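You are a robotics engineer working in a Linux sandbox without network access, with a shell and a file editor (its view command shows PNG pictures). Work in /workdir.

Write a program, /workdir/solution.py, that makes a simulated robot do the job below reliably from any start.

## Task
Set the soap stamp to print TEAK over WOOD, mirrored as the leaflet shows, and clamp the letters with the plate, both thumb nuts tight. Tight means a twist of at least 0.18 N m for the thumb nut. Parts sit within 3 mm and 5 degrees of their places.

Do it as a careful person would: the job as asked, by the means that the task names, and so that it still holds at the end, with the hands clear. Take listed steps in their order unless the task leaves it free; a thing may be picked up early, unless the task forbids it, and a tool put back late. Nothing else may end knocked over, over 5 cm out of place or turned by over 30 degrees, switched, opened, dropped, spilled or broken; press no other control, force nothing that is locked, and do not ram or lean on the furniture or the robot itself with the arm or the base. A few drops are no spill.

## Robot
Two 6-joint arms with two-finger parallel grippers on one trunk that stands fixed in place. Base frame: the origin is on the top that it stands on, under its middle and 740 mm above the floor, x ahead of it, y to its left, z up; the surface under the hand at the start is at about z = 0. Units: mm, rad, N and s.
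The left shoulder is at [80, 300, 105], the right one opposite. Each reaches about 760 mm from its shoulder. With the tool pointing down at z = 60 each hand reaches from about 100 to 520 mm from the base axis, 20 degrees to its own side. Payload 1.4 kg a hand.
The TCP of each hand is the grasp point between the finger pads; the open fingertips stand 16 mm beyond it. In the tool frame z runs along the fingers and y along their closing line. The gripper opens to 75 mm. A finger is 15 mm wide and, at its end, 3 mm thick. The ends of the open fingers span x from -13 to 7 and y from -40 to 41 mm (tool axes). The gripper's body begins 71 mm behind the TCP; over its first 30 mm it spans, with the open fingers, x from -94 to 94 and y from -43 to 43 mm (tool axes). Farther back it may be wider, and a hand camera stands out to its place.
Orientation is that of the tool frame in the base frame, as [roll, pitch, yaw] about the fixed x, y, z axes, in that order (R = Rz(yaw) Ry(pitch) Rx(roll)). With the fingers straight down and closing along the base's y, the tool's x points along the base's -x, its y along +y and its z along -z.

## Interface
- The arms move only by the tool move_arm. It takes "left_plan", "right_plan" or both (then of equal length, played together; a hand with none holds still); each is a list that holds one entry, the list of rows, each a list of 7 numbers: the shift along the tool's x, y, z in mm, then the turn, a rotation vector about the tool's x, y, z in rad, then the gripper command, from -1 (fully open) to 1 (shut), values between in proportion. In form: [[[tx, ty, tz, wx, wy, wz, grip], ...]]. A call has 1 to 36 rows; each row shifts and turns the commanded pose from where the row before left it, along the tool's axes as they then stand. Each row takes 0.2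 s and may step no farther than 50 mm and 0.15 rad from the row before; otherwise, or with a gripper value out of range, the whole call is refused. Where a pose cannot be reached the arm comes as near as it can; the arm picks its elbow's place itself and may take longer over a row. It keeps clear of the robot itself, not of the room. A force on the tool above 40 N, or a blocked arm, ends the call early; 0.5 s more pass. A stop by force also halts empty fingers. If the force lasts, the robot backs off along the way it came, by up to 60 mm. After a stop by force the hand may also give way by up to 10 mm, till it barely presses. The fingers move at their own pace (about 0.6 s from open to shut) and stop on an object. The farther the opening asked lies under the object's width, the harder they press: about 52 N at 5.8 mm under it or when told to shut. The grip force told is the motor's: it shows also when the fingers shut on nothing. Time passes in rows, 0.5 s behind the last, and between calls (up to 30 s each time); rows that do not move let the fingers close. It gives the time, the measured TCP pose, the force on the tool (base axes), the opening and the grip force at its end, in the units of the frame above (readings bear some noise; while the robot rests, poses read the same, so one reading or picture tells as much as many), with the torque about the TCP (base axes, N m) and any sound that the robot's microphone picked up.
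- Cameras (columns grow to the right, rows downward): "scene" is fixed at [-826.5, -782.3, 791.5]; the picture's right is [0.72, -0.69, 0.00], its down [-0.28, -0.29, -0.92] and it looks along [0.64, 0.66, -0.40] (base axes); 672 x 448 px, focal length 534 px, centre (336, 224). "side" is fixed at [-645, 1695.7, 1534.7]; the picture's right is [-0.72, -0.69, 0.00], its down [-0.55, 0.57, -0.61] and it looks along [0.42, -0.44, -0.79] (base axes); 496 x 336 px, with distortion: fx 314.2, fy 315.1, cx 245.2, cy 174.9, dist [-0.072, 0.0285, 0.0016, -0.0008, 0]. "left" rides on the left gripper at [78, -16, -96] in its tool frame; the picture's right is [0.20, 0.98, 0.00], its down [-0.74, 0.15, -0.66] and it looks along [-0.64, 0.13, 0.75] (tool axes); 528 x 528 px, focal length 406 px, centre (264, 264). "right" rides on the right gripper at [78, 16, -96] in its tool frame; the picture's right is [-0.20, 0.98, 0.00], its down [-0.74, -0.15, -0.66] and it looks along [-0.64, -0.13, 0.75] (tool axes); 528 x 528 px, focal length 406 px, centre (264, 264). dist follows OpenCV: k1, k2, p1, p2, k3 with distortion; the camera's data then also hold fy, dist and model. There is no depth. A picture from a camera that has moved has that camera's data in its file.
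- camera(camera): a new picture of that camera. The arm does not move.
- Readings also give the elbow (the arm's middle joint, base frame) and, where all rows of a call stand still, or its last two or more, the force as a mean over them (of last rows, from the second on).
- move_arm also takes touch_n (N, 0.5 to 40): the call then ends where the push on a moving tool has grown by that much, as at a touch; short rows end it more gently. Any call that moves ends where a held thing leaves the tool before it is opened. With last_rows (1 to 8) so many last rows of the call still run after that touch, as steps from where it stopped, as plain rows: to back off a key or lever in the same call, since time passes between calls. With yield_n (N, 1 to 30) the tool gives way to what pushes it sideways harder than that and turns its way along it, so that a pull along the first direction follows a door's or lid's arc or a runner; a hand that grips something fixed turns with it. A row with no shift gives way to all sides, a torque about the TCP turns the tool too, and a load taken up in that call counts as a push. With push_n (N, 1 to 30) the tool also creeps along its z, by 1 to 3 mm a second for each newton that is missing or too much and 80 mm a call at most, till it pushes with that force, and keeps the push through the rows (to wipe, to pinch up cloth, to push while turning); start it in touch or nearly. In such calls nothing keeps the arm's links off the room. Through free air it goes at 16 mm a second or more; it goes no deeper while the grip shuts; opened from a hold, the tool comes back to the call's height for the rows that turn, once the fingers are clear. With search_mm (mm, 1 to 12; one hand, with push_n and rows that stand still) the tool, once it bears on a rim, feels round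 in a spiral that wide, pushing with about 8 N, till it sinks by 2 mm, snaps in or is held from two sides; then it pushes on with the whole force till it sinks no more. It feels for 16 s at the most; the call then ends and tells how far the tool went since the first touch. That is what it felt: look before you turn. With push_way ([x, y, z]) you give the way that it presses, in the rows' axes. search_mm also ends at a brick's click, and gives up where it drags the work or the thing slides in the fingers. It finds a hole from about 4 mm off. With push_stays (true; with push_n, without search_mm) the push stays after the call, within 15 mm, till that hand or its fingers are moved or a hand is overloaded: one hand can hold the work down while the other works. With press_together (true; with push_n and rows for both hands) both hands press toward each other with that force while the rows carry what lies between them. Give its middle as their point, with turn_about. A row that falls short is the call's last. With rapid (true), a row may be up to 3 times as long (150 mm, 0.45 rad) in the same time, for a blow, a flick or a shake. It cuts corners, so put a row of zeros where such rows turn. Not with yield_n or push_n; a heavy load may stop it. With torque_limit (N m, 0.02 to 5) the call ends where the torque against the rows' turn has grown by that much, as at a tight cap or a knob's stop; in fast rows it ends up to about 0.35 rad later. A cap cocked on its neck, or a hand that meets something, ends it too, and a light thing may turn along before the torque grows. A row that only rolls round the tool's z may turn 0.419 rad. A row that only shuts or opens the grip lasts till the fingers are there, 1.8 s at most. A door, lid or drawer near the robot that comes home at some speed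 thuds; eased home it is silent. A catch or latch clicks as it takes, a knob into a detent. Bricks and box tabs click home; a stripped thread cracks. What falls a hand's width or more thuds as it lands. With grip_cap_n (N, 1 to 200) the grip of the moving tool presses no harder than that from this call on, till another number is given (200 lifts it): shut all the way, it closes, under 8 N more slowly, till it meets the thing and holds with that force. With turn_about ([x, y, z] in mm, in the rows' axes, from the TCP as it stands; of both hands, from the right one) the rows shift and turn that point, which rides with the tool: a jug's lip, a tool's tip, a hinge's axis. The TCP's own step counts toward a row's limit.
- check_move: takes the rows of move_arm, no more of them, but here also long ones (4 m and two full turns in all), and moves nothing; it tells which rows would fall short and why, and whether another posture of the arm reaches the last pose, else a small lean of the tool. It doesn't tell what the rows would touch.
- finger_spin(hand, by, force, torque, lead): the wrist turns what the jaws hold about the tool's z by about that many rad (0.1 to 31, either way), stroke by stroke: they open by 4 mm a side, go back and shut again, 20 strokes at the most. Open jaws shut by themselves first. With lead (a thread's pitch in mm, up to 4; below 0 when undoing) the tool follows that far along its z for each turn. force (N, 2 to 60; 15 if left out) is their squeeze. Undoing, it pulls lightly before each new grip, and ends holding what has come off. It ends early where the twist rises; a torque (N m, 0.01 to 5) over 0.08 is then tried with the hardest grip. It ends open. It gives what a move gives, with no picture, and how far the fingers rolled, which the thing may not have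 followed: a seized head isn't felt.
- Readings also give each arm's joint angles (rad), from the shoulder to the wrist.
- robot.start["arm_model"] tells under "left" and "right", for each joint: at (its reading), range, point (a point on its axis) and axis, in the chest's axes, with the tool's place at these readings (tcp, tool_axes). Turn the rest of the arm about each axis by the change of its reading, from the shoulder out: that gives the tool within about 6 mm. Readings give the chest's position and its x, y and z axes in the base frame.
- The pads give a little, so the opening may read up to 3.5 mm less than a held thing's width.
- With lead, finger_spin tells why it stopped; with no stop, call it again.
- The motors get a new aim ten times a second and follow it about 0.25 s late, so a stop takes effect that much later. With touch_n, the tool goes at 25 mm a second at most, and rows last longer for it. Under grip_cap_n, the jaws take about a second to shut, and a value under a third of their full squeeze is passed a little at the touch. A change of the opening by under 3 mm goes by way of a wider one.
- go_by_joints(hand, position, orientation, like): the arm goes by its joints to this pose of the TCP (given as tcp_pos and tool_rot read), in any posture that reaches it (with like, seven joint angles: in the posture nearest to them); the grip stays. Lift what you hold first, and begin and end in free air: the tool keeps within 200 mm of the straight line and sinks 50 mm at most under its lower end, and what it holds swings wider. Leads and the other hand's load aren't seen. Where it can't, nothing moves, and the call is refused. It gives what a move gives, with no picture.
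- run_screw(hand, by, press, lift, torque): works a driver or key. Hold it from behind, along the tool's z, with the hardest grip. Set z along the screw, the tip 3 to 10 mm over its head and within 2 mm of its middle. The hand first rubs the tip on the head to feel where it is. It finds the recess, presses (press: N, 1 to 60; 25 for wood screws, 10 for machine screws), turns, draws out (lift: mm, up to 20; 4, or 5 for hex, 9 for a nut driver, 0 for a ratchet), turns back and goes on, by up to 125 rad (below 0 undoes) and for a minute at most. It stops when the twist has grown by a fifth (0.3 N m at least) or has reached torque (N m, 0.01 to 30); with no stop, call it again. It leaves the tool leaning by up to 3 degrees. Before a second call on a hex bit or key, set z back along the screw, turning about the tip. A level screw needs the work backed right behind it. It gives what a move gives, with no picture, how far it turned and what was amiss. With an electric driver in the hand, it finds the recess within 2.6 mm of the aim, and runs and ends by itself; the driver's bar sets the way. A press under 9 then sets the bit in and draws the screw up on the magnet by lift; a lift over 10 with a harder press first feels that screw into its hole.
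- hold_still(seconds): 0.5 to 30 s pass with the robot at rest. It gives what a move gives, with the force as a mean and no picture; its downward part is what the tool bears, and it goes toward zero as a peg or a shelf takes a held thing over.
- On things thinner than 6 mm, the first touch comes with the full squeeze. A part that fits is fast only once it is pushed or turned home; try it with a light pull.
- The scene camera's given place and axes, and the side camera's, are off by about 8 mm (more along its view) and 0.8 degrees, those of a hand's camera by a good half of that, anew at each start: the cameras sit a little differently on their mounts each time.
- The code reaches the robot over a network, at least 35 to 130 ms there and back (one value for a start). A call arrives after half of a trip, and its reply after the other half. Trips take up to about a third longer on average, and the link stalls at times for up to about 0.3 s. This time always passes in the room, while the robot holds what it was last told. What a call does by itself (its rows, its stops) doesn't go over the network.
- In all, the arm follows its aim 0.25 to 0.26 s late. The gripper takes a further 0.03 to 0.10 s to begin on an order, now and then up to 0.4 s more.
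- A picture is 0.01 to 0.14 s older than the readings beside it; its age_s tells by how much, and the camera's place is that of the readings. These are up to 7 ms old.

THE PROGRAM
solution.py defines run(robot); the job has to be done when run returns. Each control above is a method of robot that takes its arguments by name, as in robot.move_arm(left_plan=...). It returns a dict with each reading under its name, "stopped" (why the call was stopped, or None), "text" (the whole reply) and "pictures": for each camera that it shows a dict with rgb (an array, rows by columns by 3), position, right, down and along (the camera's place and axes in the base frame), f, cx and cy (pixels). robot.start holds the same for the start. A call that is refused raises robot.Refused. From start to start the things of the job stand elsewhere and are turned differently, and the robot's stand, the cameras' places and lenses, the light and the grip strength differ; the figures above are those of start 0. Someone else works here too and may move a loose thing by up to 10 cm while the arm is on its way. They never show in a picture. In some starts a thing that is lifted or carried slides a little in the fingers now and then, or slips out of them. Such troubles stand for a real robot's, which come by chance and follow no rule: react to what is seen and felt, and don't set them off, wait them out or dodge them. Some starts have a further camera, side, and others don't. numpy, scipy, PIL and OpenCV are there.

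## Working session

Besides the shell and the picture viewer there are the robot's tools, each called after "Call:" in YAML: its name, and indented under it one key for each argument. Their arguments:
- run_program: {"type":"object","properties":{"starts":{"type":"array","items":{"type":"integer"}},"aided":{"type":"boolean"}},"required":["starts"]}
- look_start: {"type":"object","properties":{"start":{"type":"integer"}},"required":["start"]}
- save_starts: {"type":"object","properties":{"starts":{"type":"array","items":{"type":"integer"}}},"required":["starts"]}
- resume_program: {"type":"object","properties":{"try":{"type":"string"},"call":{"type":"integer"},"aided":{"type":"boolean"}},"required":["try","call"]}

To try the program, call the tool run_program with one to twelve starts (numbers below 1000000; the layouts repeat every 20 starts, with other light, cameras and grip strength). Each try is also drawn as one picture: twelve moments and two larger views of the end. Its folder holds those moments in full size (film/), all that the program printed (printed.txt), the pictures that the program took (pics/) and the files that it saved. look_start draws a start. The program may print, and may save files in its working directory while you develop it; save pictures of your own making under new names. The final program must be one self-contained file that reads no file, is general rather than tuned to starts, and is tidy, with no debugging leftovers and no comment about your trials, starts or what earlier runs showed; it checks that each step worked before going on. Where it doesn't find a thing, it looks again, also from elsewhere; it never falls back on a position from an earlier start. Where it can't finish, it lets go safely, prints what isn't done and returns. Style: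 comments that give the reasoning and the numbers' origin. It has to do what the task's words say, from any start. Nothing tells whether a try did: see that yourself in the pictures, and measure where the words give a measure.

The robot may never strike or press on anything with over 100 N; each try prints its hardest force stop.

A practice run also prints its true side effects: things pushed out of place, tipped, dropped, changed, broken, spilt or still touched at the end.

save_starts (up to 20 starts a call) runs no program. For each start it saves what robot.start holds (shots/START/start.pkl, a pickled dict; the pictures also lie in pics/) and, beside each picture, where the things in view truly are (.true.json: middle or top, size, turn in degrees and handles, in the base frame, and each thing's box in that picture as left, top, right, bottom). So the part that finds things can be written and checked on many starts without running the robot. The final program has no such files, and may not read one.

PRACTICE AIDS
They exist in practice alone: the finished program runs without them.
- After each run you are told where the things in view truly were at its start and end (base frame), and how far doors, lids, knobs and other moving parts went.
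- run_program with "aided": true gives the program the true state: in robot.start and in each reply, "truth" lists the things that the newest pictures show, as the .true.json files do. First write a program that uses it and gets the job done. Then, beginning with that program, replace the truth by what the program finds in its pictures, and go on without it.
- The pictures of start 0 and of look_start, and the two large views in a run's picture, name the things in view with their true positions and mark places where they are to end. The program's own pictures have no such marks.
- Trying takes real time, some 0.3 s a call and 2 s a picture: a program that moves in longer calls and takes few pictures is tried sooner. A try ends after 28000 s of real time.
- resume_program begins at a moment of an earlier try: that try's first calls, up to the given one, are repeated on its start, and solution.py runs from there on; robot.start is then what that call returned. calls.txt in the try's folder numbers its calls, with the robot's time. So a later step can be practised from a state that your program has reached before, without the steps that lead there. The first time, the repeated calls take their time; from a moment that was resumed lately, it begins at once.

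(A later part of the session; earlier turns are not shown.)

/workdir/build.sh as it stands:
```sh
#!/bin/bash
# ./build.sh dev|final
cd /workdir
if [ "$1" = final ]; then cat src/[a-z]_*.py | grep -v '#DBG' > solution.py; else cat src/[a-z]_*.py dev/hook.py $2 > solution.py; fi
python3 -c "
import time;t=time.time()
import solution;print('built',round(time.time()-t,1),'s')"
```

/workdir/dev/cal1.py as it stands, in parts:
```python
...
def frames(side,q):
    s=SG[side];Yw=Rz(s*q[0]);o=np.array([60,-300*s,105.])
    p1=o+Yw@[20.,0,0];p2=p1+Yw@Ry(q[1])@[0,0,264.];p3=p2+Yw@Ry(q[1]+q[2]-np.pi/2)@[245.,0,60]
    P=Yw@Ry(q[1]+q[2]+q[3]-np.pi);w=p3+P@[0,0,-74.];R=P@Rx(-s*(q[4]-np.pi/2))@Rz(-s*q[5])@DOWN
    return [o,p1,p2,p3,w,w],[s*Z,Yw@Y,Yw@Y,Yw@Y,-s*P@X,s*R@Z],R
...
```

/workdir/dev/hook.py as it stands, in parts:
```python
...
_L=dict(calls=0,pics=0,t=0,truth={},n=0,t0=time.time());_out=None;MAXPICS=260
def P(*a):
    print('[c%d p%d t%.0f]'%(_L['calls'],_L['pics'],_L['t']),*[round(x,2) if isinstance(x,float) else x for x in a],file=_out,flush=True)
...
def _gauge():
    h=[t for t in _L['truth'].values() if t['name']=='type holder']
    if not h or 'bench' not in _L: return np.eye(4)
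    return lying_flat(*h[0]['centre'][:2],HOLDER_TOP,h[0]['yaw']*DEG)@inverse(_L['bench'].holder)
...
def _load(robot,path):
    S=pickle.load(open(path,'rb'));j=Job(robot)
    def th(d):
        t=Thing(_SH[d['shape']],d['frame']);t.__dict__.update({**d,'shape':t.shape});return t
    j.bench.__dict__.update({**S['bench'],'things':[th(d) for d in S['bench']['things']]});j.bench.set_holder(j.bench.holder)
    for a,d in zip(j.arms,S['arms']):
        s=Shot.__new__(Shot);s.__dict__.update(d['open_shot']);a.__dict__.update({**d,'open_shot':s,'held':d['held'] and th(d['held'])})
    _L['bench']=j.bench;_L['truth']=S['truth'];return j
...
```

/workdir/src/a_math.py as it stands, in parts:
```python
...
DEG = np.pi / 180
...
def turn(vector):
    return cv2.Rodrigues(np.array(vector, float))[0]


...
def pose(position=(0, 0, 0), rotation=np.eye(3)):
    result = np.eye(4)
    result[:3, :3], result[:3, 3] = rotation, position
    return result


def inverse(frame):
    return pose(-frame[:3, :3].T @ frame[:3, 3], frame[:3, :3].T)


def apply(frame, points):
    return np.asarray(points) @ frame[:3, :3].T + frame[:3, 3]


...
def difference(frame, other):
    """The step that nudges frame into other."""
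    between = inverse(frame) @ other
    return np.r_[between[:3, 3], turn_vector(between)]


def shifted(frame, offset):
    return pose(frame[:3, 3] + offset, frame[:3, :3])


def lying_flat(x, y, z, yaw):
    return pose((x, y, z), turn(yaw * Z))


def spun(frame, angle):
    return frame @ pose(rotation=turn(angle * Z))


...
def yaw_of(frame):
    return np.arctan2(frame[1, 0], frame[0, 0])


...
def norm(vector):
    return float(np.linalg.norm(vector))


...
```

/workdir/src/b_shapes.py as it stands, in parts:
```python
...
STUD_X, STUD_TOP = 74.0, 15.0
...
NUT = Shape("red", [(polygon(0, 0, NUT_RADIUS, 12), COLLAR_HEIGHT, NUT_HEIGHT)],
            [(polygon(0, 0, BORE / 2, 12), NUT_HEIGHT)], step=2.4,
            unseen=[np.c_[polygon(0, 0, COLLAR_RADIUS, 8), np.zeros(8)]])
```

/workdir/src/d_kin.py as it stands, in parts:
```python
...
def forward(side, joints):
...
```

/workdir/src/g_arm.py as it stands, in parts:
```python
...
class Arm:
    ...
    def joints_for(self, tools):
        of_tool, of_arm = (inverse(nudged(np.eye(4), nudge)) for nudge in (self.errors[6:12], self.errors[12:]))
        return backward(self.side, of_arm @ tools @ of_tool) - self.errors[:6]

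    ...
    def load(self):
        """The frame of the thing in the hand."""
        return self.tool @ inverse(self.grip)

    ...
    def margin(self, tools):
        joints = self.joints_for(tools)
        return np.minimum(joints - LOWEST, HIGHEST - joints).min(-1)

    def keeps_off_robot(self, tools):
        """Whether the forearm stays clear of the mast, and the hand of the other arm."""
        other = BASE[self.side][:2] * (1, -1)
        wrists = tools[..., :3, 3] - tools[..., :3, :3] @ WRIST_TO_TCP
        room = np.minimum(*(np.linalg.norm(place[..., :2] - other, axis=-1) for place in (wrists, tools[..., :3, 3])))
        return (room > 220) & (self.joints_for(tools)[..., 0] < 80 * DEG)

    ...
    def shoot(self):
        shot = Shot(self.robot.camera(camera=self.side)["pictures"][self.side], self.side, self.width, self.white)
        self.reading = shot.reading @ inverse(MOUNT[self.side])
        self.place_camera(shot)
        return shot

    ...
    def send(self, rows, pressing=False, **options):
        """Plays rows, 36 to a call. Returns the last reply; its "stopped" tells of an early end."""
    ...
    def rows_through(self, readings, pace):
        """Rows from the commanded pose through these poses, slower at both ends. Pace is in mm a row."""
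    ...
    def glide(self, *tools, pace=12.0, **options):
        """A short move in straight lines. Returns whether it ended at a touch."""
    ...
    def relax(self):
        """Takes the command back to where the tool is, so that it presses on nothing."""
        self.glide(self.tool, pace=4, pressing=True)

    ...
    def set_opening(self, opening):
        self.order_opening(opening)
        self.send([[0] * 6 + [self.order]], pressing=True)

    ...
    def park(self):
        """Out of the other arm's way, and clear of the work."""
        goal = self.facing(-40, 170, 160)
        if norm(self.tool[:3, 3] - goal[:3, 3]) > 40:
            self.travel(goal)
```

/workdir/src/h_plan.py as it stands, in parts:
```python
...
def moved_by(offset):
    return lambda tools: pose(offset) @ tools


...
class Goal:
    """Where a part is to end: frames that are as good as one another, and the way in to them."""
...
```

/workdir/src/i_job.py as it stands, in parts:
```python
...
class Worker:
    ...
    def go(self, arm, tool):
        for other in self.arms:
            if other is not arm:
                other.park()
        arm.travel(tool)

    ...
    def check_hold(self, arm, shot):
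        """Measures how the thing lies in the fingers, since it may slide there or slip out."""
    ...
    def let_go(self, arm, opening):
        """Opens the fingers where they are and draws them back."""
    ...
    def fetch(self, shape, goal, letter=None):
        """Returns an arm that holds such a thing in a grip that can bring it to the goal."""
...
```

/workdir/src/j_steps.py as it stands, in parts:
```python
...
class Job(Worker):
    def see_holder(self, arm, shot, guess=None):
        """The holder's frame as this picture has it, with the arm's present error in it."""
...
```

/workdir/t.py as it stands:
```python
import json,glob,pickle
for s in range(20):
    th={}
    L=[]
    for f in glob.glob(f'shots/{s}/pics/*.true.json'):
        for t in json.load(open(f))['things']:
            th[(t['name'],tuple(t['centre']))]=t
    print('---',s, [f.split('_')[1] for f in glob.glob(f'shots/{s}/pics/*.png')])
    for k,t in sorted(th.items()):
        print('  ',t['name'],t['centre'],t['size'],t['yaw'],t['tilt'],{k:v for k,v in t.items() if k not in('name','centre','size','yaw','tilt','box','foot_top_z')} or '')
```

View /workdir/start0/pics/000_scene.png

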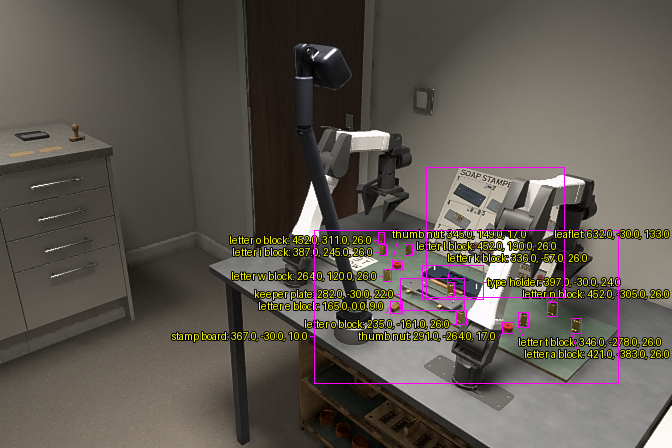

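```bash
cd /workdir && head -5 runs/013_start5/calls.txt; wc -l runs/013_start5/calls.txt; sed -n '455,470p' runs/013_start5/calls.txt | cut -c1-200; cat runs/013_start5/printed.txt | head -20; cat dev/ed.py dev/ov.py dev/lib.py; python3 t.py | cut -c1-260
```

```text
1 0.1 s camera
2 2.9 s move_arm
3 3.0 s camera
4 5.5 s move_arm
5 5.6 s camera
520 runs/013_start5/calls.txt
455 779.1 s camera
456 780.2 s move_arm
457 780.3 s camera
458 781.5 s move_arm
459 782.5 s move_arm
460 783.5 s move_arm
461 784.8 s move_arm
462 790.2 s move_arm
463 794.7 s move_arm
464 794.8 s camera
465 797.0 s move_arm
466 797.0 s camera
467 798.7 s move_arm
468 799.7 s move_arm
469 800.8 s move_arm
470 800.9 s camera
def sub(path,old,new,count=1):
    s=open(path).read();assert old in s,(path,old[:60]);open(path,'w').write(s.replace(old,new,count))
def between(path,a,b,new):
    s=open(path).read();i=s.index(a);j=s.index(b,i) if b else len(s);open(path,'w').write(s[:i]+new+s[j:])
import sys,glob,cv2,numpy as np
# ov.py run  n[:tag] ... [crop=x0,y0,x1,y1] [w=400] [cols=4]
run=sys.argv[1];o=dict(a.split('=') for a in sys.argv[2:] if '=' in a);ims=[]
x0,y0,x1,y1=map(int,o.get('crop','0,0,1056,1056').split(','));w=int(o.get('w',400));cols=int(o.get('cols',4))
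for a in sys.argv[2:]:
    if '=' in a: continue
    n,_,tag=a.partition(':');fs=sorted(glob.glob(f'/workdir/runs/{run}/o{int(n):03d}_{tag or "*"}.jpg'))
    for f in fs or [None]:
        if f: im=cv2.imread(f)
        else:
            P=sorted(glob.glob(f'/workdir/runs/{run}/pics/*.png'),key=lambda p:int(p.split('/')[-1].split('_')[0]));P=[p for p in P if not p.split('/')[-1].startswith('000')]
            im=cv2.resize(cv2.imread(P[int(n)-1]),(1056,1056),interpolation=cv2.INTER_CUBIC)[::-1,::-1]
        im=np.clip(255*(im/255.)**float(o.get('g',1)),0,255).astype('u1')
        im=cv2.resize(im[y0:y1,x0:x1],(w,w*(y1-y0)//(x1-x0)),interpolation=cv2.INTER_AREA);cv2.putText(im,f.split('/')[-1][:-4] if f else n,(2,14),0,.5,(0,255,255),1);ims.append(im)
h=ims[0].shape[0];cols=min(cols,len(ims));M=np.zeros((-(-len(ims)//cols)*h,cols*w,3),'u1')
for k,i in enumerate(ims): M[k//cols*h:k//cols*h+h,k%cols*w:k%cols*w+w]=i
cv2.imwrite('/workdir/pics/m.png',M)
import glob,pickle,time,sys
for _f in sorted(glob.glob('/workdir/src/[a-z]_*.py')): exec(compile(open(_f).read(),_f,'exec'))
np.set_printoptions(precision=2,suppress=True,linewidth=170)
def big(shot,k=2): return cv2.resize(np.clip(shot.rgb[:,:,::-1],0,255).astype('u1'),None,fx=k,fy=k,interpolation=cv2.INTER_CUBIC)
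def overlay(im,shot,shape,frame,k=2,view=None,r=14):
    m=match_edges(shot,shape,frame,shot.open_view() if view is None else view,2,True)
    if m is None: return im
    u=shot.project(frame,m[0]);res=((m[1]-u)*m[2]).sum(1)
    for p,e in zip(u,res): cv2.circle(im,tuple(np.round(((p+.5)*k-.5)*16).astype(int)),r,(0,255,0) if abs(e)<.9 else (0,0,255),-1,cv2.LINE_AA,4)
    return im
def cropat(im,u,h,k): return cv2.getRectSubPix(im,(h*k,h*k),(float((u[0]+.5)*k),float((u[1]+.5)*k)))[::-1,::-1].copy()
def mont(ims,cols,path='/workdir/pics/m.png'):
    h,w=ims[0].shape[:2];M=np.zeros((-(-len(ims)//cols)*h,cols*w,3),'u1')
    for k,i in enumerate(ims): M[k//cols*h:k//cols*h+h,k%cols*w:k%cols*w+w]=i if i.ndim==3 else i[...,None]
    cv2.imwrite(path,M)
def label(im,t): cv2.putText(im,t,(2,12),0,.4,(0,255,255),1);return im
import json
from PIL import Image
def load_run(run):
    LAG,META=pickle.load(open(f'/workdir/runs/{run}/meta.pkl','rb'))
    for m in META: m['run']=run
    return META
def load_shot(m,final=None):
    P=sorted([p for p in glob.glob(f"/workdir/runs/{m['run']}/pics/*.png") if not p.split('/')[-1].startswith('000')],key=lambda p:int(p.split('/')[-1].split('_')[0]))
    f=P[m['pic']-1];c=json.load(open(f[:-3]+'json'));c['rgb']=np.array(Image.open(f).convert('RGB'))
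    k=final or m
    s=Shot(c,m['side'],m['opening'],k['white']);s.hand=k['hand'];s.camera=m['camera'];s.joints=backward(s.side,s.reading@inverse(MOUNT[s.side]));return s
--- 0 ['scene.png', 'left.png', 'right.png', 'side.png']
   keeper plate [282.0, -30.0, 22.0] [180.0, 58.0, 5.0] -90.0 0 
   leaflet [632.0, -30.0, 133.0] [420.0, 193.0, 265.0] -90.0 0 
   letter a block [421.0, -383.0, 26.0] [15.0, 20.0, 34.0] -78.0 0 
   letter e block [165.0, 0.0, 9.0] [15.0, 20.0, 34.0] -94.0 97 
   letter i block [387.0, 245.0, 26.0] [15.0, 20.0, 34.0] 90.0 0 
   letter k block [336.0, -57.0, 26.0] [15.0, 20.0, 34.0] -48.0 0 
   letter l block [452.0, 190.0, 26.0] [15.0, 20.0, 34.0] -90.0 0 
   letter n block [452.0, -305.0, 26.0] [15.0, 20.0, 34.0] -90.0 0 
   letter o block [235.0, -161.0, 26.0] [15.0, 20.0, 34.0] 84.0 0 
   letter o block [452.0, 311.0, 26.0] [15.0, 20.0, 34.0] 144.0 0 
   letter t block [346.0, -278.0, 26.0] [15.0, 20.0, 34.0] 33.0 0 
   letter w block [264.0, 120.0, 26.0] [15.0, 20.0, 34.0] 81.0 0 
   stamp board [367.0, -30.0, 10.0] [850.0, 300.0, 19.0] -90.0 0 
   thumb nut [291.0, -264.0, 17.0] [28.0, 28.0, 16.0] -5.0 0 
   thumb nut [345.0, 149.0, 17.0] [28.0, 28.0, 16.0] -12.0 0 
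   type holder [397.0, -30.0, 24.0] [184.0, 72.0, 30.0] -90.0 0 
--- 1 ['scene.png', 'left.png', 'right.png', 'side.png']
   keeper plate [282.0, 70.0, 22.0] [180.0, 58.0, 5.0] -90.0 0 
   letter a block [263.0, -164.0, 26.0] [15.0, 20.0, 34.0] -3.0 0 
   letter d block [511.0, -143.0, 26.0] [15.0, 20.0, 34.0] 102.0 0 
   letter e block [295.0, 322.0, 26.0] [15.0, 20.0, 34.0] -4.0 0 
   letter i block [387.0, 345.0, 26.0] [15.0, 20.0, 34.0] 90.0 0 
   letter k block [465.0, 237.0, 26.0] [15.0, 20.0, 34.0] 164.0 0 
   letter l block [452.0, 290.0, 26.0] [15.0, 20.0, 34.0] -90.0 0 
   letter n block [452.0, -205.0, 26.0] [15.0, 20.0, 34.0] -90.0 0 
   letter o block [247.0, 190.0, 26.0] [15.0, 20.0, 34.0] -82.0 0 
   letter o block [611.0, -193.0, 17.0] [15.0, 20.0, 34.0] 101.0 0 
   letter t block [356.0, -193.0, 26.0] [15.0, 20.0, 34.0] 103.0 0 
   letter w block [258.0, 265.0, 26.0] [15.0, 20.0, 34.0] -19.0 0 
   stamp board [367.0, 70.0, 10.0] [850.0, 300.0, 19.0] -90.0 0 
   thumb nut [344.0, 302.0, 17.0] [28.0, 28.0, 16.0] -29.0 0 
   thumb nut [426.0, -294.0, 17.0] [28.0, 28.0, 16.0] 138.0 0 
   type holder [397.0, 70.0, 24.0] [184.0, 72.0, 30.0] -90.0 0 
--- 2 ['scene.png', 'left.png', 'right.png', 'side.png']
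   keeper plate [282.0, -80.0, 22.0] [180.0, 58.0, 5.0] -90.0 0 
   letter a block [410.0, -375.0, 26.0] [15.0, 20.0, 34.0] -125.0 0 
   letter d block [185.0, -133.0, 17.0] [15.0, 20.0, 34.0] 130.0 0 
   letter e block [558.0, 252.0, 8.0] [15.0, 20.0, 34.0] -179.0 90 
   letter i block [387.0, 195.0, 26.0] [15.0, 20.0, 34.0] 90.0 0 
   letter k block [498.0, 174.0, 26.0] [15.0, 20.0, 34.0] 134.0 0 
   letter l block [452.0, 140.0, 26.0] [15.0, 20.0, 34.0] -90.0 0 
   letter n block [452.0, -355.0, 26.0] [15.0, 20.0, 34.0] -90.0 0 
   letter o block [202.0, -52.0, 17.0] [15.0, 20.0, 34.0] -130.0 0 
   letter o block [280.0, -339.0, 26.0] [15.0, 20.0, 34.0] 86.0 0 
   letter t block [461.0, -146.0, 26.0] [15.0, 20.0, 34.0] 44.0 0 
   letter w block [494.0, 114.0, 26.0] [15.0, 20.0, 34.0] 174.0 0 
   stamp board [367.0, -80.0, 10.0] [850.0, 300.0, 19.0] -90.0 0 
   thumb nut [322.0, -388.0, 17.0] [28.0, 28.0, 16.0] 45.0 0 
   thumb nut [457.0, 292.0, 17.0] [28.0, 28.0, 16.0] 3.0 0 
   type holder [397.0, -80.0, 24.0] [184.0, 72.0, 30.0] -90.0 0 
--- 3 ['scene.png', 'left.png', 'right.png', 'side.png']
   keeper plate [282.0, -30.0, 22.0] [180.0, 58.0, 5.0] -90.0 0 
   letter a block [502.0, 5.0, 26.0] [15.0, 20.0, 34.0] -171.0 0 
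   letter d block [291.0, -313.0, 26.0] [15.0, 20.0, 34.0] -126.0 0 
   letter e block [205.0, 91.0, 17.0] [15.0, 20.0, 34.0] -33.0 0 
   letter i block [387.0, 245.0, 26.0] [15.0, 20.0, 34.0] 90.0 0 
   letter k block [343.0, 227.0, 26.0] [15.0, 20.0, 34.0] -103.0 0 
   letter l block [452.0, 190.0, 26.0] [15.0, 20.0, 34.0] -90.0 0 
   letter n block [452.0, -305.0, 26.0] [15.0, 20.0, 34.0] -90.0 0 
   letter o block [181.0, 47.0, 9.0] [15.0, 20.0, 34.0] -100.0 97 
   letter o block [230.0, -214.0, 26.0] [15.0, 20.0, 34.0] -59.0 0 
   letter t block [347.0, -255.0, 26.0] [15.0, 20.0, 34.0] 160.0 0 
   letter w block [462.0, 327.0, 26.0] [15.0, 20.0, 34.0] -147.0 0 
   stamp board [367.0, -30.0, 10.0] [850.0, 300.0, 19.0] -90.0 0 
   thumb nut [149.0, -99.0, 8.0] [28.0, 28.0, 16.0] -89.0 0 
   thumb nut [205.0, -155.0, 10.0] [28.0, 28.0, 16.0] 39.0 13 
   type holder [397.0, -30.0, 24.0] [184.0, 72.0, 30.0] -90.0 0 
--- 4 ['scene.png', 'left.png', 'right.png', 'side.png']
   keeper plate [282.0, 70.0, 22.0] [180.0, 58.0, 5.0] -90.0 0 
   letter a block [363.0, -283.0, 26.0] [15.0, 20.0, 34.0] -49.0 0 
   letter d block [413.0, -227.0, 26.0] [15.0, 20.0, 34.0] -170.0 0 
   letter e block [225.0, 29.0, 26.0] [15.0, 20.0, 34.0] -62.0 0 
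   letter i block [387.0, 345.0, 26.0] [15.0, 20.0, 34.0] 90.0 0 
   letter k block [347.0, 290.0, 26.0] [15.0, 20.0, 34.0] -56.0 0 
   letter l block [452.0, 290.0, 26.0] [15.0, 20.0, 34.0] -90.0 0 
   letter n block [452.0, -205.0, 26.0] [15.0, 20.0, 34.0] -90.0 0 
   letter o block [459.0, 29.0, 26.0] [15.0, 20.0, 34.0] -93.0 0 
   letter o block [493.0, -13.0, 26.0] [15.0, 20.0, 34.0] 37.0 0 
   letter t block [289.0, -167.0, 26.0] [15.0, 20.0, 34.0] 76.0 0 
   letter w block [477.0, 425.0, 26.0] [15.0, 20.0, 34.0] -52.0 0 
   stamp board [367.0, 70.0, 10.0] [850.0, 300.0, 19.0] -90.0 0 
   thumb nut [294.0, 287.0, 17.0] [28.0, 28.0, 16.0] 36.0 0 
   thumb nut [470.0, 162.0, 17.0] [28.0, 28.0, 16.0] -9.0 0 
   type holder [397.0, 70.0, 24.0] [184.0, 72.0, 30.0] -90.0 0 
--- 5 ['scene.png', 'left.png', 'right.png', 'side.png']
   keeper plate [232.0, -30.0, 22.0] [180.0, 58.0, 5.0] -90.0 0 
   letter a block [460.0, -260.0, 26.0] [15.0, 20.0, 34.0] 25.0 0 
   letter d block [319.0, -356.0, 26.0] [15.0, 20.0, 34.0] 161.0 0 
   letter e block [199.0, 218.0, 26.0] [15.0, 20.0, 34.0] -5.0 0 
   letter i block [337.0, 245.0, 26.0] [15.0, 20.0, 34.0] 90.0 0 
   letter k block [448.0, 45.0, 26.0] [15.0, 20.0, 34.0] -60.0 0 
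   letter l block [402.0, 190.0, 26.0] [15.0, 20.0, 34.0] -90.0 0 
   letter n block [402.0, -305.0, 26.0] [15.0, 20.0, 34.0] -90.0 0 
   letter o block [175.0, 51.0, 26.0] [15.0, 20.0, 34.0] -61.0 0 
   letter o block [369.0, -251.0, 26.0] [15.0, 20.0, 34.0] 122.0 0 
   letter t block [252.0, -217.0, 26.0] [15.0, 20.0, 34.0] 147.0 0 
   letter w block [311.0, 286.0, 26.0] [15.0, 20.0, 34.0] 45.0 0 
   stamp board [317.0, -30.0, 10.0] [850.0, 300.0, 19.0] -90.0 0 
   thumb nut [172.0, -96.0, 17.0] [28.0, 28.0, 16.0] 96.0 0 
   thumb nut [422.0, -21.0, 17.0] [28.0, 28.0, 16.0] 123.0 0 
   type holder [347.0, -30.0, 24.0] [184.0, 72.0, 30.0] -90.0 0 
--- 6 ['scene.png', 'left.png', 'right.png', 'side.png']
   keeper plate [282.0, -30.0, 22.0] [180.0, 58.0, 5.0] -90.0 0 
   letter a block [460.0, 133.0, 26.0] [15.0, 20.0, 34.0] 12.0 0 
   letter d block [477.0, -133.0, 26.0] [15.0, 20.0, 34.0] 126.0 0 
   letter e block [248.0, 202.0, 26.0] [15.0, 20.0, 34.0] 8.0 0 
   letter i block [387.0, 245.0, 26.0] [15.0, 20.0, 34.0] 90.0 0 
   letter k block [226.0, 141.0, 26.0] [15.0, 20.0, 34.0] 20.0 0 
   letter l block [452.0, 190.0, 26.0] [15.0, 20.0, 34.0] -90.0 0 
   letter n block [452.0, -305.0, 26.0] [15.0, 20.0, 34.0] -90.0 0 
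   letter o block [273.0, 93.0, 26.0] [15.0, 20.0, 34.0] 49.0 0 
   letter o block [495.0, -301.0, 26.0] [15.0, 20.0, 34.0] 160.0 0 
   letter t block [474.0, -37.0, 26.0] [15.0, 20.0, 34.0] -168.0 0 
   letter w block [156.0, -80.0, 17.0] [15.0, 20.0, 34.0] 175.0 0 
   stamp board [367.0, -30.0, 10.0] [850.0, 300.0, 19.0] -90.0 0 
   thumb nut [285.0, -178.0, 17.0] [28.0, 28.0, 16.0] -41.0 0 
   thumb nut [504.0, 319.0, 17.0] [28.0, 28.0, 16.0] 63.0 0 
   type holder [397.0, -30.0, 24.0] [184.0, 72.0, 30.0] -90.0 0 
--- 7 ['scene.png', 'left.png', 'right.png', 'side.png']
   keeper plate [232.0, 20.0, 22.0] [180.0, 58.0, 5.0] -90.0 0 
   letter a block [414.0, -137.0, 26.0] [15.0, 20.0, 34.0] -109.0 0 
   letter d block [363.0, -348.0, 26.0] [15.0, 20.0, 34.0] 5.0 0 
   letter e block [439.0, 183.0, 26.0] [15.0, 20.0, 34.0] 99.0 0 
   letter i block [337.0, 295.0, 26.0] [15.0, 20.0, 34.0] 90.0 0 
   letter k block [448.0, -10.0, 26.0] [15.0, 20.0, 34.0] -155.0 0 
   letter l block [402.0, 240.0, 26.0] [15.0, 20.0, 34.0] -90.0 0 
   letter n block [402.0, -255.0, 26.0] [15.0, 20.0, 34.0] -90.0 0 
   letter o block [273.0, -261.0, 26.0] [15.0, 20.0, 34.0] -71.0 0 
   letter o block [286.0, 134.0, 26.0] [15.0, 20.0, 34.0] -162.0 0 
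   letter t block [373.0, -207.0, 26.0] [15.0, 20.0, 34.0] 142.0 0 
   letter w block [294.0, 282.0, 26.0] [15.0, 20.0, 34.0] 153.0 0 
   stamp board [317.0, 20.0, 10.0] [850.0, 300.0, 19.0] -90.0 0 
   thumb nut [216.0, 237.0, 17.0] [28.0, 28.0, 16.0] -59.0 0 
   thumb nut [312.0, -341.0, 17.0] [28.0, 28.0, 16.0] 53.0 0 
   type holder [347.0, 20.0, 24.0] [184.0, 72.0, 30.0] -90.0 0 
--- 8 ['scene.png', 'left.png', 'right.png', 'side.png']
   keeper plate [282.0, -30.0, 22.0] [180.0, 58.0, 5.0] -90.0 0 
   letter a block [338.0, -277.0, 26.0] [15.0, 20.0, 34.0] 50.0 0 
   letter d block [356.0, -195.0, 26.0] [15.0, 20.0, 34.0] 81.0 0 
   letter e block [485.0, 149.0, 26.0] [15.0, 20.0, 34.0] -131.0 0 
   letter i block [387.0, 245.0, 26.0] [15.0, 20.0, 34.0] 90.0 0 
   letter k block [459.0, -34.0, 26.0] [15.0, 20.0, 34.0] -125.0 0 
   letter l block [452.0, 190.0, 26.0] [15.0, 20.0, 34.0] -90.0 0 
   letter n block [452.0, -305.0, 26.0] [15.0, 20.0, 34.0] -90.0 0 
   letter o block [265.0, 100.0, 26.0] [15.0, 20.0, 34.0] 167.0 0 
   letter o block [338.0, -345.0, 26.0] [15.0, 20.0, 34.0] 124.0 0 
   letter t block [171.0, -108.0, 17.0] [15.0, 20.0, 34.0] 163.0 0 
   letter w block [654.0, 206.0, 17.0] [15.0, 20.0, 34.0] 108.0 0 
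   stamp board [367.0, -30.0, 10.0] [850.0, 300.0, 19.0] -90.0 0 
   thumb nut [206.0, -169.0, 11.0] [28.0, 28.0, 16.0] 112.0 40 
   thumb nut [435.0, 284.0, 17.0] [28.0, 28.0, 16.0] 142.0 0 
   type holder [397.0, -30.0, 24.0] [184.0, 72.0, 30.0] -90.0 0 
--- 9 ['scene.png', 'left.png', 'right.png', 'side.png']
   keeper plate [232.0, -30.0, 22.0] [180.0, 58.0, 5.0] -90.0 0 
   leaflet [582.0, -30.0, 133.0] [420.0, 193.0, 265.0] -90.0 0 
   letter a block [173.0, -121.0, 26.0] [15.0, 20.0, 34.0] 17.0 0 
   letter d block [418.0, -45.0, 26.0] [15.0, 20.0, 34.0] 57.0 0 
   letter e block [101.0, -53.0, 17.0] [15.0, 20.0, 34.0] 120.0 0 
   letter i block [337.0, 245.0, 26.0] [15.0, 20.0, 34.0] 90.0 0 
   letter k block [174.0, 148.0, 26.0] [15.0, 20.0, 34.0] 103.0 0 
   letter l block [402.0, 190.0, 26.0] [15.0, 20.0, 34.0] -90.0 0 
   letter n block [402.0, -305.0, 26.0] [15.0, 20.0, 34.0] -90.0 0 
   letter o block [532.0, 221.0, 17.0] [15.0, 20.0, 34.0] 154.0 0 
   letter w block [298.0, 203.0, 26.0] [15.0, 20.0, 34.0] -178.0 0 
   stamp board [317.0, -30.0, 10.0] [850.0, 300.0, 19.0] -90.0 0 
   thumb nut [256.0, -329.0, 17.0] [28.0, 28.0, 16.0] 63.0 0 
   thumb nut [407.0, 112.0, 17.0] [28.0, 28.0, 16.0] -115.0 0 
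   type holder [347.0, -30.0, 24.0] [184.0, 72.0, 30.0] -90.0 0 
--- 10 ['scene.png', 'left.png', 'right.png', 'side.png']
   keeper plate [362.0, -175.0, 22.0] [180.0, 58.0, 5.0] -45.0 0 
   leaflet [609.0, 72.0, 133.0] [420.0, 193.0, 265.0] -45.0 0 
   letter a block [450.0, -266.0, 26.0] [15.0, 20.0, 34.0] -59.0 0 
   letter d block [476.0, 13.0, 26.0] [15.0, 20.0, 34.0] 80.0 0 
   letter i block [242.0, 93.0, 26.0] [15.0, 20.0, 34.0] 135.0 0 
   letter k block [190.0, 63.0, 26.0] [15.0, 20.0, 34.0] -107.0 0 
   letter l block [327.0, 100.0, 26.0] [15.0, 20.0, 34.0] -45.0 0 
   letter n block [677.0, -250.0, 26.0] [15.0, 20.0, 34.0] -45.0 0 
   letter o block [405.0, 219.0, 17.0] [15.0, 20.0, 34.0] -89.0 0 
   letter o block [555.0, -310.0, 26.0] [15.0, 20.0, 34.0] -96.0 0 
   letter t block [364.0, -248.0, 26.0] [15.0, 20.0, 34.0] 38.0 0 
   letter w block [202.0, 124.0, 26.0] [15.0, 20.0, 34.0] -106.0 0 
   stamp board [422.0, -115.0, 10.0] [850.0, 300.0, 19.0] -45.0 0 
   thumb nut [405.0, -308.0, 17.0] [28.0, 28.0, 16.0] -33.0 0 
   type holder [443.0, -94.0, 24.0] [184.0, 72.0, 30.0] -45.0 0 
--- 11 ['scene.png', 'left.png', 'right.png', 'side.png']
   keeper plate [282.0, 70.0, 22.0] [180.0, 58.0, 5.0] -90.0 0 
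   leaflet [632.0, 70.0, 133.0] [420.0, 193.0, 265.0] -90.0 0 
   letter a block [369.0, -298.0, 26.0] [15.0, 20.0, 34.0] 135.0 0 
   letter d block [307.0, -145.0, 26.0] [15.0, 20.0, 34.0] -99.0 0 
   letter e block [310.0, -50.0, 26.0] [15.0, 20.0, 34.0] 63.0 0 
   letter i block [387.0, 345.0, 26.0] [15.0, 20.0, 34.0] 90.0 0 
   letter k block [506.0, 0.0, 26.0] [15.0, 20.0, 34.0] -94.0 0 
   letter l block [452.0, 290.0, 26.0] [15.0, 20.0, 34.0] -90.0 0 
   letter n block [452.0, -205.0, 26.0] [15.0, 20.0, 34.0] -90.0 0 
   letter o block [436.0, -152.0, 26.0] [15.0, 20.0, 34.0] 135.0 0 
   letter o block [633.0, 323.0, 17.0] [15.0, 20.0, 34.0] -61.0 0 
   letter t block [395.0, -146.0, 26.0] [15.0, 20.0, 34.0] 157.0 0 
   stamp board [367.0, 70.0, 10.0] [850.0, 300.0, 19.0] -90.0 0 
   thumb nut [319.0, 198.0, 17.0] [28.0, 28.0, 16.0] 160.0 0 
   thumb nut [457.0, 361.0, 17.0] [28.0, 28.0, 16.0] -161.0 0 
   type holder [397.0, 70.0, 24.0] [184.0, 72.0, 30.0] -90.0 0 
--- 12 ['scene.png', 'left.png', 'right.png', 'side.png']
   keeper plate [232.0, 120.0, 22.0] [180.0, 58.0, 5.0] -90.0 0 
   leaflet [582.0, 120.0, 133.0] [420.0, 193.0, 265.0] -90.0 0 
   letter a block [298.0, -141.0, 26.0] [15.0, 20.0, 34.0] 121.0 0 
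   letter d block [447.0, 164.0, 26.0] [15.0, 20.0, 34.0] 9.0 0 
   letter e block [150.0, 152.0, 17.0] [15.0, 20.0, 34.0] 122.0 0 
   letter i block [337.0, 395.0, 26.0] [15.0, 20.0, 34.0] 90.0 0 
   letter l block [402.0, 340.0, 26.0] [15.0, 20.0, 34.0] -90.0 0 
   letter n block [402.0, -155.0, 26.0] [15.0, 20.0, 34.0] -90.0 0 
   letter o block [260.0, -74.0, 26.0] [15.0, 20.0, 34.0] 103.0 0 
   letter o block [457.0, 34.0, 26.0] [15.0, 20.0, 34.0] 150.0 0 
   letter t block [434.0, -159.0, 26.0] [15.0, 20.0, 34.0] -168.0 0 
   letter w block [427.0, 125.0, 26.0] [15.0, 20.0, 34.0] -71.0 0 
   stamp board [317.0, 120.0, 10.0] [850.0, 300.0, 19.0] -90.0 0 
   thumb nut [208.0, -85.0, 17.0] [28.0, 28.0, 16.0] 81.0 0 
   thumb nut [280.0, 353.0, 17.0] [28.0, 28.0, 16.0] 33.0 0 
   type holder [347.0, 120.0, 24.0] [184.0, 72.0, 30.0] -90.0 0 
--- 13 ['scene.png', 'left.png', 'right.png', 'side.png']
   keeper plate [282.0, -30.0, 22.0] [180.0, 58.0, 5.0] -90.0 0 
   letter a block [336.0, -291.0, 26.0] [15.0, 20.0, 34.0] -141.0 0 
   letter d block [422.0, -177.0, 26.0] [15.0, 20.0, 34.0] 103.0 0 
   letter e block [408.0, 123.0, 26.0] [15.0, 20.0, 34.0] -174.0 0 
   letter i block [387.0, 245.0, 26.0] [15.0, 20.0, 34.0] 90.0 0 
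   letter k block [465.0, 311.0, 26.0] [15.0, 20.0, 34.0] 9.0 0 
   letter l block [452.0, 190.0, 26.0] [15.0, 20.0, 34.0] -90.0 0 
   letter n block [452.0, -305.0, 26.0] [15.0, 20.0, 34.0] -90.0 0 
   letter o block [220.0, 9.0, 26.0] [15.0, 20.0, 34.0] 168.0 0 
   letter o block [383.0, -269.0, 26.0] [15.0, 20.0, 34.0] -105.0 0 
   letter t block [204.0, -167.0, 17.0] [15.0, 20.0, 34.0] -160.0 0 
   letter w block [391.0, 289.0, 26.0] [15.0, 20.0, 34.0] 38.0 0 
   stamp board [367.0, -30.0, 10.0] [850.0, 300.0, 19.0] -90.0 0 
   thumb nut [289.0, -274.0, 17.0] [28.0, 28.0, 16.0] 140.0 0 
   thumb nut [374.0, 186.0, 17.0] [28.0, 28.0, 16.0] 140.0 0 
   type holder [397.0, -30.0, 24.0] [184.0, 72.0, 30.0] -90.0 0 
--- 14 ['scene.png', 'left.png', 'right.png', 'side.png']
   keeper plate [282.0, -80.0, 22.0] [180.0, 58.0, 5.0] -90.0 0 
   letter a block [482.0, -238.0, 26.0] [15.0, 20.0, 34.0] -142.0 0 
   letter d block [319.0, -211.0, 26.0] [15.0, 20.0, 34.0] 54.0 0 
   letter e block [442.0, -218.0, 26.0] [15.0, 20.0, 34.0] 33.0 0 
   letter i block [387.0, 195.0, 26.0] [15.0, 20.0, 34.0] 90.0 0 
   letter k block [471.0, 197.0, 26.0] [15.0, 20.0, 34.0] -155.0 0 
   letter l block [452.0, 140.0, 26.0] [15.0, 20.0, 34.0] -90.0 0 
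   letter n block [452.0, -355.0, 26.0] [15.0, 20.0, 34.0] -90.0 0 
   letter o block [180.0, -161.0, 9.0] [15.0, 20.0, 34.0] 63.0 97 
   letter o block [516.0, 175.0, 26.0] [15.0, 20.0, 34.0] 12.0 0 
   letter t block [139.0, -132.0, 17.0] [15.0, 20.0, 34.0] 24.0 0 
   letter w block [362.0, 228.0, 26.0] [15.0, 20.0, 34.0] 101.0 0 
   stamp board [367.0, -80.0, 10.0] [850.0, 300.0, 19.0] -90.0 0 
   thumb nut [335.0, 137.0, 17.0] [28.0, 28.0, 16.0] 171.0 0 
   thumb nut [480.0, -397.0, 17.0] [28.0, 28.0, 16.0] -26.0 0 
   type holder [397.0, -80.0, 24.0] [184.0, 72.0, 30.0] -90.0 0 
--- 15 ['scene.png', 'left.png', 'right.png', 'side.png']
   keeper plate [282.0, -30.0, 22.0] [180.0, 58.0, 5.0] -90.0 0 
   letter a block [289.0, -221.0, 26.0] [15.0, 20.0, 34.0] 119.0 0 
   letter d block [378.0, -350.0, 26.0] [15.0, 20.0, 34.0] 62.0 0 
   letter e block [359.0, 282.0, 26.0] [15.0, 20.0, 34.0] -137.0 0 
   letter i block [387.0, 245.0, 26.0] [15.0, 20.0, 34.0] 90.0 0 
   letter k block [529.0, 307.0, 17.0] [15.0, 20.0, 34.0] -24.0 0 
   letter l block [452.0, 190.0, 26.0] [15.0, 20.0, 34.0] -90.0 0 
   letter n block [452.0, -305.0, 26.0] [15.0, 20.0, 34.0] -90.0 0 
   letter o block [274.0, 171.0, 26.0] [15.0, 20.0, 34.0] -118.0 0 
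   letter o block [502.0, -325.0, 26.0] [15.0, 20.0, 34.0] -110.0 0 
   letter t block [491.0, -86.0, 26.0] [15.0, 20.0, 34.0] -127.0 0 
   letter w block [459.0, 65.0, 26.0] [15.0, 20.0, 34.0] 103.0 0 
   stamp board [367.0, -30.0, 10.0] [850.0, 300.0, 19.0] -90.0 0 
   thumb nut [209.0, -18.0, 12.0] [28.0, 28.0, 16.0] 24.0 51 
   thumb nut [491.0, 218.0, 17.0] [28.0, 28.0, 16.0] 6.0 0 
   type holder [397.0, -30.0, 24.0] [184.0, 72.0, 30.0] -90.0 0 
--- 16 ['scene.png', 'left.png', 'right.png', 'side.png']
   keeper plate [282.0, -80.0, 22.0] [180.0, 58.0, 5.0] -90.0 0 
   letter a block [493.0, -167.0, 26.0] [15.0, 20.0, 34.0] 92.0 0 
   letter d block [492.0, -380.0, 26.0] [15.0, 20.0, 34.0] 158.0 0 
   letter e block [386.0, 150.0, 26.0] [15.0, 20.0, 34.0] -131.0 0 
   letter i block [387.0, 195.0, 26.0] [15.0, 20.0, 34.0] 90.0 0 
   letter k block [479.0, -20.0, 26.0] [15.0, 20.0, 34.0] -58.0 0 
   letter l block [452.0, 140.0, 26.0] [15.0, 20.0, 34.0] -90.0 0 
   letter n block [452.0, -355.0, 26.0] [15.0, 20.0, 34.0] -90.0 0 
   letter o block [314.0, -217.0, 26.0] [15.0, 20.0, 34.0] -112.0 0 
   letter o block [382.0, 237.0, 26.0] [15.0, 20.0, 34.0] -128.0 0 
   letter t block [373.0, -291.0, 26.0] [15.0, 20.0, 34.0] 61.0 0 
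   letter w block [192.0, 62.0, 8.0] [15.0, 20.0, 34.0] -24.0 90 
   stamp board [367.0, -80.0, 10.0] [850.0, 300.0, 19.0] -90.0 0 
   thumb nut [239.0, -266.0, 17.0] [28.0, 28.0, 16.0] 46.0 0 
   thumb nut [333.0, 178.0, 17.0] [28.0, 28.0, 16.0] 177.0 0 
   type holder [397.0, -80.0, 24.0] [184.0, 72.0, 30.0] -90.0 0 
--- 17 ['scene.png', 'left.png', 'right.png', 'side.png']
   keeper plate [282.0, 70.0, 22.0] [180.0, 58.0, 5.0] -90.0 0 
   leaflet [632.0, 70.0, 133.0] [420.0, 193.0, 265.0] -90.0 0 
   letter a block [224.0, -23.0, 26.0] [15.0, 20.0, 34.0] -172.0 0 
   letter d block [429.0, -253.0, 26.0] [15.0, 20.0, 34.0] 1.0 0 
   letter i block [387.0, 345.0, 26.0] [15.0, 20.0, 34.0] 90.0 0 
   letter k block [236.0, 202.0, 26.0] [15.0, 20.0, 34.0] -48.0 0 
   letter l block [452.0, 290.0, 26.0] [15.0, 20.0, 34.0] -90.0 0 
   letter n block [452.0, -205.0, 26.0] [15.0, 20.0, 34.0] -90.0 0 
   letter o block [342.0, -191.0, 26.0] [15.0, 20.0, 34.0] 177.0 0 
   letter o block [470.0, 367.0, 26.0] [15.0, 20.0, 34.0] 68.0 0 
   letter t block [421.0, -96.0, 26.0] [15.0, 20.0, 34.0] 150.0 0 
   letter w block [376.0, 289.0, 26.0] [15.0, 20.0, 34.0] 57.0 0 
   stamp board [367.0, 70.0, 10.0] [850.0, 300.0, 19.0] -90.0 0 
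   thumb nut [291.0, -201.0, 17.0] [28.0, 28.0, 16.0] -115.0 0 
   thumb nut [359.0, 245.0, 17.0] [28.0, 28.0, 16.0] -139.0 0 
   type holder [397.0, 70.0, 24.0] [184.0, 72.0, 30.0] -90.0 0 
--- 18 ['scene.png', 'left.png', 'right.png', 'side.png']
   keeper plate [282.0, 70.0, 22.0] [180.0, 58.0, 5.0] -90.0 0 
   letter a block [461.0, -96.0, 26.0] [15.0, 20.0, 34.0] -65.0 0 
   letter d block [531.0, -183.0, 17.0] [15.0, 20.0, 34.0] 163.0 0 
   letter e block [510.0, 340.0, 26.0] [15.0, 20.0, 34.0] -101.0 0 
   letter i block [387.0, 345.0, 26.0] [15.0, 20.0, 34.0] 90.0 0 
   letter k block [242.0, 257.0, 26.0] [15.0, 20.0, 34.0] 84.0 0 
   letter l block [452.0, 290.0, 26.0] [15.0, 20.0, 34.0] -90.0 0 
   letter n block [452.0, -205.0, 26.0] [15.0, 20.0, 34.0] -90.0 0 
   letter o block [186.0, 27.0, 17.0] [15.0, 20.0, 34.0] 43.0 0 
   letter o block [322.0, -192.0, 26.0] [15.0, 20.0, 34.0] -101.0 0 
   letter t block [195.0, -145.0, 8.0] [15.0, 20.0, 34.0] 162.0 90 
   letter w block [490.0, 247.0, 26.0] [15.0, 20.0, 34.0] -60.0 0 
   stamp board [367.0, 70.0, 10.0] [850.0, 300.0, 19.0] -90.0 0 
   thumb nut [221.0, -72.0, 17.0] [28.0, 28.0, 16.0] 52.0 0 
   thumb nut [357.0, -248.0, 17.0] [28.0, 28.0, 16.0] -175.0 0 
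   type holder [397.0, 70.0, 24.0] [184.0, 72.0, 30.0] -90.0 0 
--- 19 ['scene.png', 'left.png', 'right.png', 'side.png']
   keeper plate [282.0, 20.0, 22.0] [180.0, 58.0, 5.0] -90.0 0 
   letter a block [171.0, 36.0, 17.0] [15.0, 20.0, 34.0] -26.0 0 
   letter d block [232.0, -156.0, 26.0] [15.0, 20.0, 34.0] -87.0 0 
   letter e block [410.0, 382.0, 26.0] [15.0, 20.0, 34.0] 151.0 0 
   letter i block [387.0, 295.0, 26.0] [15.0, 20.0, 34.0] 90.0 0 
   letter k block [382.0, 171.0, 26.0] [15.0, 20.0, 34.0] -168.0 0 
   letter l block [452.0, 240.0, 26.0] [15.0, 20.0, 34.0] -90.0 0 
   letter n block [452.0, -255.0, 26.0] [15.0, 20.0, 34.0] -90.0 0 
   letter o block [408.0, -106.0, 26.0] [15.0, 20.0, 34.0] 59.0 0 
   letter o block [422.0, 180.0, 26.0] [15.0, 20.0, 34.0] 75.0 0 
   letter t block [285.0, -196.0, 26.0] [15.0, 20.0, 34.0] 153.0 0 
   letter w block [549.0, 269.0, 9.0] [15.0, 20.0, 34.0] 58.0 97 
   stamp board [367.0, 20.0, 10.0] [850.0, 300.0, 19.0] -90.0 0 
   thumb nut [452.0, -147.0, 17.0] [28.0, 28.0, 16.0] -34.0 0 
   thumb nut [493.0, 208.0, 17.0] [28.0, 28.0, 16.0] -67.0 0 
   type holder [397.0, 20.0, 24.0] [184.0, 72.0, 30.0] -90.0 0 
```

```bash
cd /workdir && cat > dev/x5.py <<'EOF'
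def tr(name,near=None): 
    c=[t for t in _L['truth'].values() if t['name']==name];t=c[0] if near is None else min(c,key=lambda t:norm(apply(_gauge(),near)-t['centre']));return t['centre'],t['yaw'],t['tilt'],t['foot_top_z']
def _run(robot):
    job=_load(robot,'/workdir/runs/013_start5/state_plate.pkl');H=job.bench.holder
    for side in (1,-1):
        seat=H@pose((side*STUD_X,0,STUD_TOP))
        goal=Goal([spun(seat,a*30*DEG) for a in range(12)],[moved_by(22*Z)],38,3*DEG)
        arm=job.fetch(NUT,goal)
        k=arm.margin(np.array(goal.frames)@arm.grip).argmax()
        job.go(arm,moved_by(22*Z)(goal.frames[k]@arm.grip))
        shot=arm.shoot();job.check_hold(arm,shot)
        try: hol=job.see_holder(arm,shot)
        except Setback: hol=H
        top0=hol@pose((side*STUD_X,0,STUD_TOP));top0=lying_flat(*top0[:3,3],yaw_of(top0))
        def tell(w,pic=False):
            if pic: arm.shoot()
            d=inverse(top0)@arm.load;P('  ',w,d[:3,3],'yaw %.1f'%(yaw_of(d)/DEG),'f',arm.force,'tq',arm.torque,'w',arm.width,tr('thumb nut',top0[:3,3]) if pic else '')
        def at(x,y,z): return spun(top0@pose((x,y,z)),k*30*DEG)@arm.grip
        for x,y in ([(5,0),(3.5,0),(2.5,0),(1.5,0),(-4,0),(-3,0),(-2,0),(-1,0),(0,3),(0,-3),(0,2),(0,-2),(0,0)] if side==1 else [(0,0)]):
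            arm.glide(at(x,y,4),pace=4)
            arm.glide(at(x,y,-2),at(x,y,-5.5),pace=2,pressing=True);tell('tap %s'%((x,y),))
            arm.glide(shifted(arm.tool,5*Z),pace=3,pressing=True)
        arm.glide(at(0,0,4),pace=4);arm.glide(at(0,0,-5.5),pace=2,pressing=True);tell('on',True)
        for x,y in ((4,0),(-4,0),(0,4),(0,-4),(0,0)):
            arm.glide(at(x,y,-5),pace=2,pressing=True);tell('side %s'%((x,y),))
        # strokes
        centre=arm.load[:3,3];t0=at(0,0,-3);t0=shifted(t0,np.r_[(arm.tool-t0)[:2,3],0])
        about=lambda a,dz: pose(centre+dz*Z,turn(-a*Z))@pose(-centre)@t0
        A=np.arange(-8,9)*30*DEG;ok=np.array([arm.margin(about(a,0))>0.06 and arm.keeps_off_robot(about(a,0)) for a in A]);P(ok*1)
        lo=hi=8
        while ok[lo-1] and lo>0: lo-=1
        while hi<16 and ok[hi+1]: hi+=1
        total=0;a=0;lo=A[lo];hi=A[hi]
        for n in range(16):
            y0=yaw_of(arm.tool)
            way=[about(b,-(total+b-a)/2/np.pi-(2 if total<6 else 0)) for b in np.linspace(a,hi,2+int((hi-a)/0.1))[1:]]
            rows=arm.rows_through([forward(arm.side,arm.joints_for(t)) for t in way],42.0)
            r=arm.send(rows+[[0]*6+[arm.order]],pressing=True,torque_limit=0.3)
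            got=min(np.linspace(lo-.2,hi+.2,400),key=lambda b:norm(difference(about(b,0),arm.tool)[3:]))
            total+=got-a;P('stroke',n,'got %.2f of %.2f total %.1f'%(got-a,hi-a,total),r['stopped'],'lag',difference(arm.aim,arm.reading)*(1,1,1,57,57,57));tell('turned',True)
            if r['stopped']:
                for i in range(3):
                    r=arm.send([[0,0,0,0,0,0.02,1]]*8,pressing=True,torque_limit=0.12);P('more',r['stopped'],difference(arm.aim,arm.reading)*(1,1,1,57,57,57));tell('more',True)
                    if r['stopped']: break
                break
            arm.set_opening(36)
            way=[about(b,-total/2/np.pi) for b in np.linspace(got,lo,2+int((got-lo)/0.1))[1:]]
            arm.glide(*way,pace=42.0);arm.set_opening(0);a=lo;tell('regrip')
        arm.relax();thing=arm.held;job.let_go(arm,40);thing.in_place=True;thing.frame=shifted(seat,-9*Z)
        arm.glide(shifted(arm.tool,20*Z));tell2=tr('thumb nut',top0[:3,3]);arm.shoot();P(tr('thumb nut',top0[:3,3]))
    for a in job.arms: a.park()
EOF
./build.sh dev dev/x5.py
```

```text
built 0.5 s
```

Call:
resume_program:
  try: "013_start5"
  call: 462
  aided: true

```text
start 5: the program ran to its end; ended at 1262 s after 198 calls; force stops 0; side effects: none; picture: runs/014_start5/film.png
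truly, at the start (base frame, mm): letter t block middle [252.0, -217.0, 26.0], turned 147.0 degrees; letter e block middle [199.0, 218.0, 26.0], turned -5.0 degrees; letter a block middle [460.0, -260.0, 26.0], turned 25.0 degrees; letter k block middle [448.0, 45.0, 26.0], turned -60.0 degrees; letter w block middle [311.0, 286.0, 26.0], turned 45.0 degrees; letter o block middle [369.0, -251.0, 26.0], turned 122.0 degrees; letter o block middle [175.0, 51.0, 26.0], turned -61.0 degrees; letter d block middle [319.0, -356.0, 26.0], turned 161.0 degrees; keeper plate middle [232.0, -30.0, 22.0], turned -90.0 degrees; thumb nut middle [172.0, -96.0, 17.0], turned 96.0 degrees; thumb nut middle [422.0, -21.0, 17.0], turned 123.0 degrees; letter n block middle [402.0, -305.0, 26.0], turned -90.0 degrees; letter i block middle [337.0, 245.0, 26.0], turned 90.0 degrees; letter l block middle [402.0, 190.0, 26.0], turned -90.0 degrees; type holder middle [347.0, -30.0, 24.0], turned -90.0 degrees; stamp board middle [317.0, -30.0, 10.0], turned -90.0 degrees
truly, at the end (base frame, mm): letter t block middle [363.0, -56.0, 34.0], turned -91.0 degrees; letter e block middle [364.0, -38.0, 34.0], turned -90.0 degrees; letter a block middle [364.0, -20.0, 34.0], turned -90.0 degrees; letter k block middle [364.0, -2.0, 34.0], turned -90.0 degrees; letter w block middle [329.0, -56.0, 34.0], turned -90.0 degrees; letter o block middle [330.0, -20.0, 34.0], turned 90.0 degrees; letter o block middle [329.0, -38.0, 34.0], turned -90.0 degrees; letter d block middle [330.0, -2.0, 34.0], turned -90.0 degrees; keeper plate middle [347.0, -29.0, 27.0], turned -90.0 degrees; thumb nut middle [347.0, 45.0, 38.0], turned 93.0 degrees; thumb nut middle [346.0, -103.0, 38.0], turned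 -120.0 degrees; letter i block middle [337.0, 245.0, 26.0], turned 90.0 degrees; letter n block middle [402.0, -305.0, 26.0], turned -90.0 degrees; letter l block middle [402.0, 190.0, 26.0], turned -90.0 degrees; stamp board middle [317.0, -30.0, 10.0], turned -90.0 degrees; type holder middle [346.0, -29.0, 24.0], turned -90.0 degrees
```

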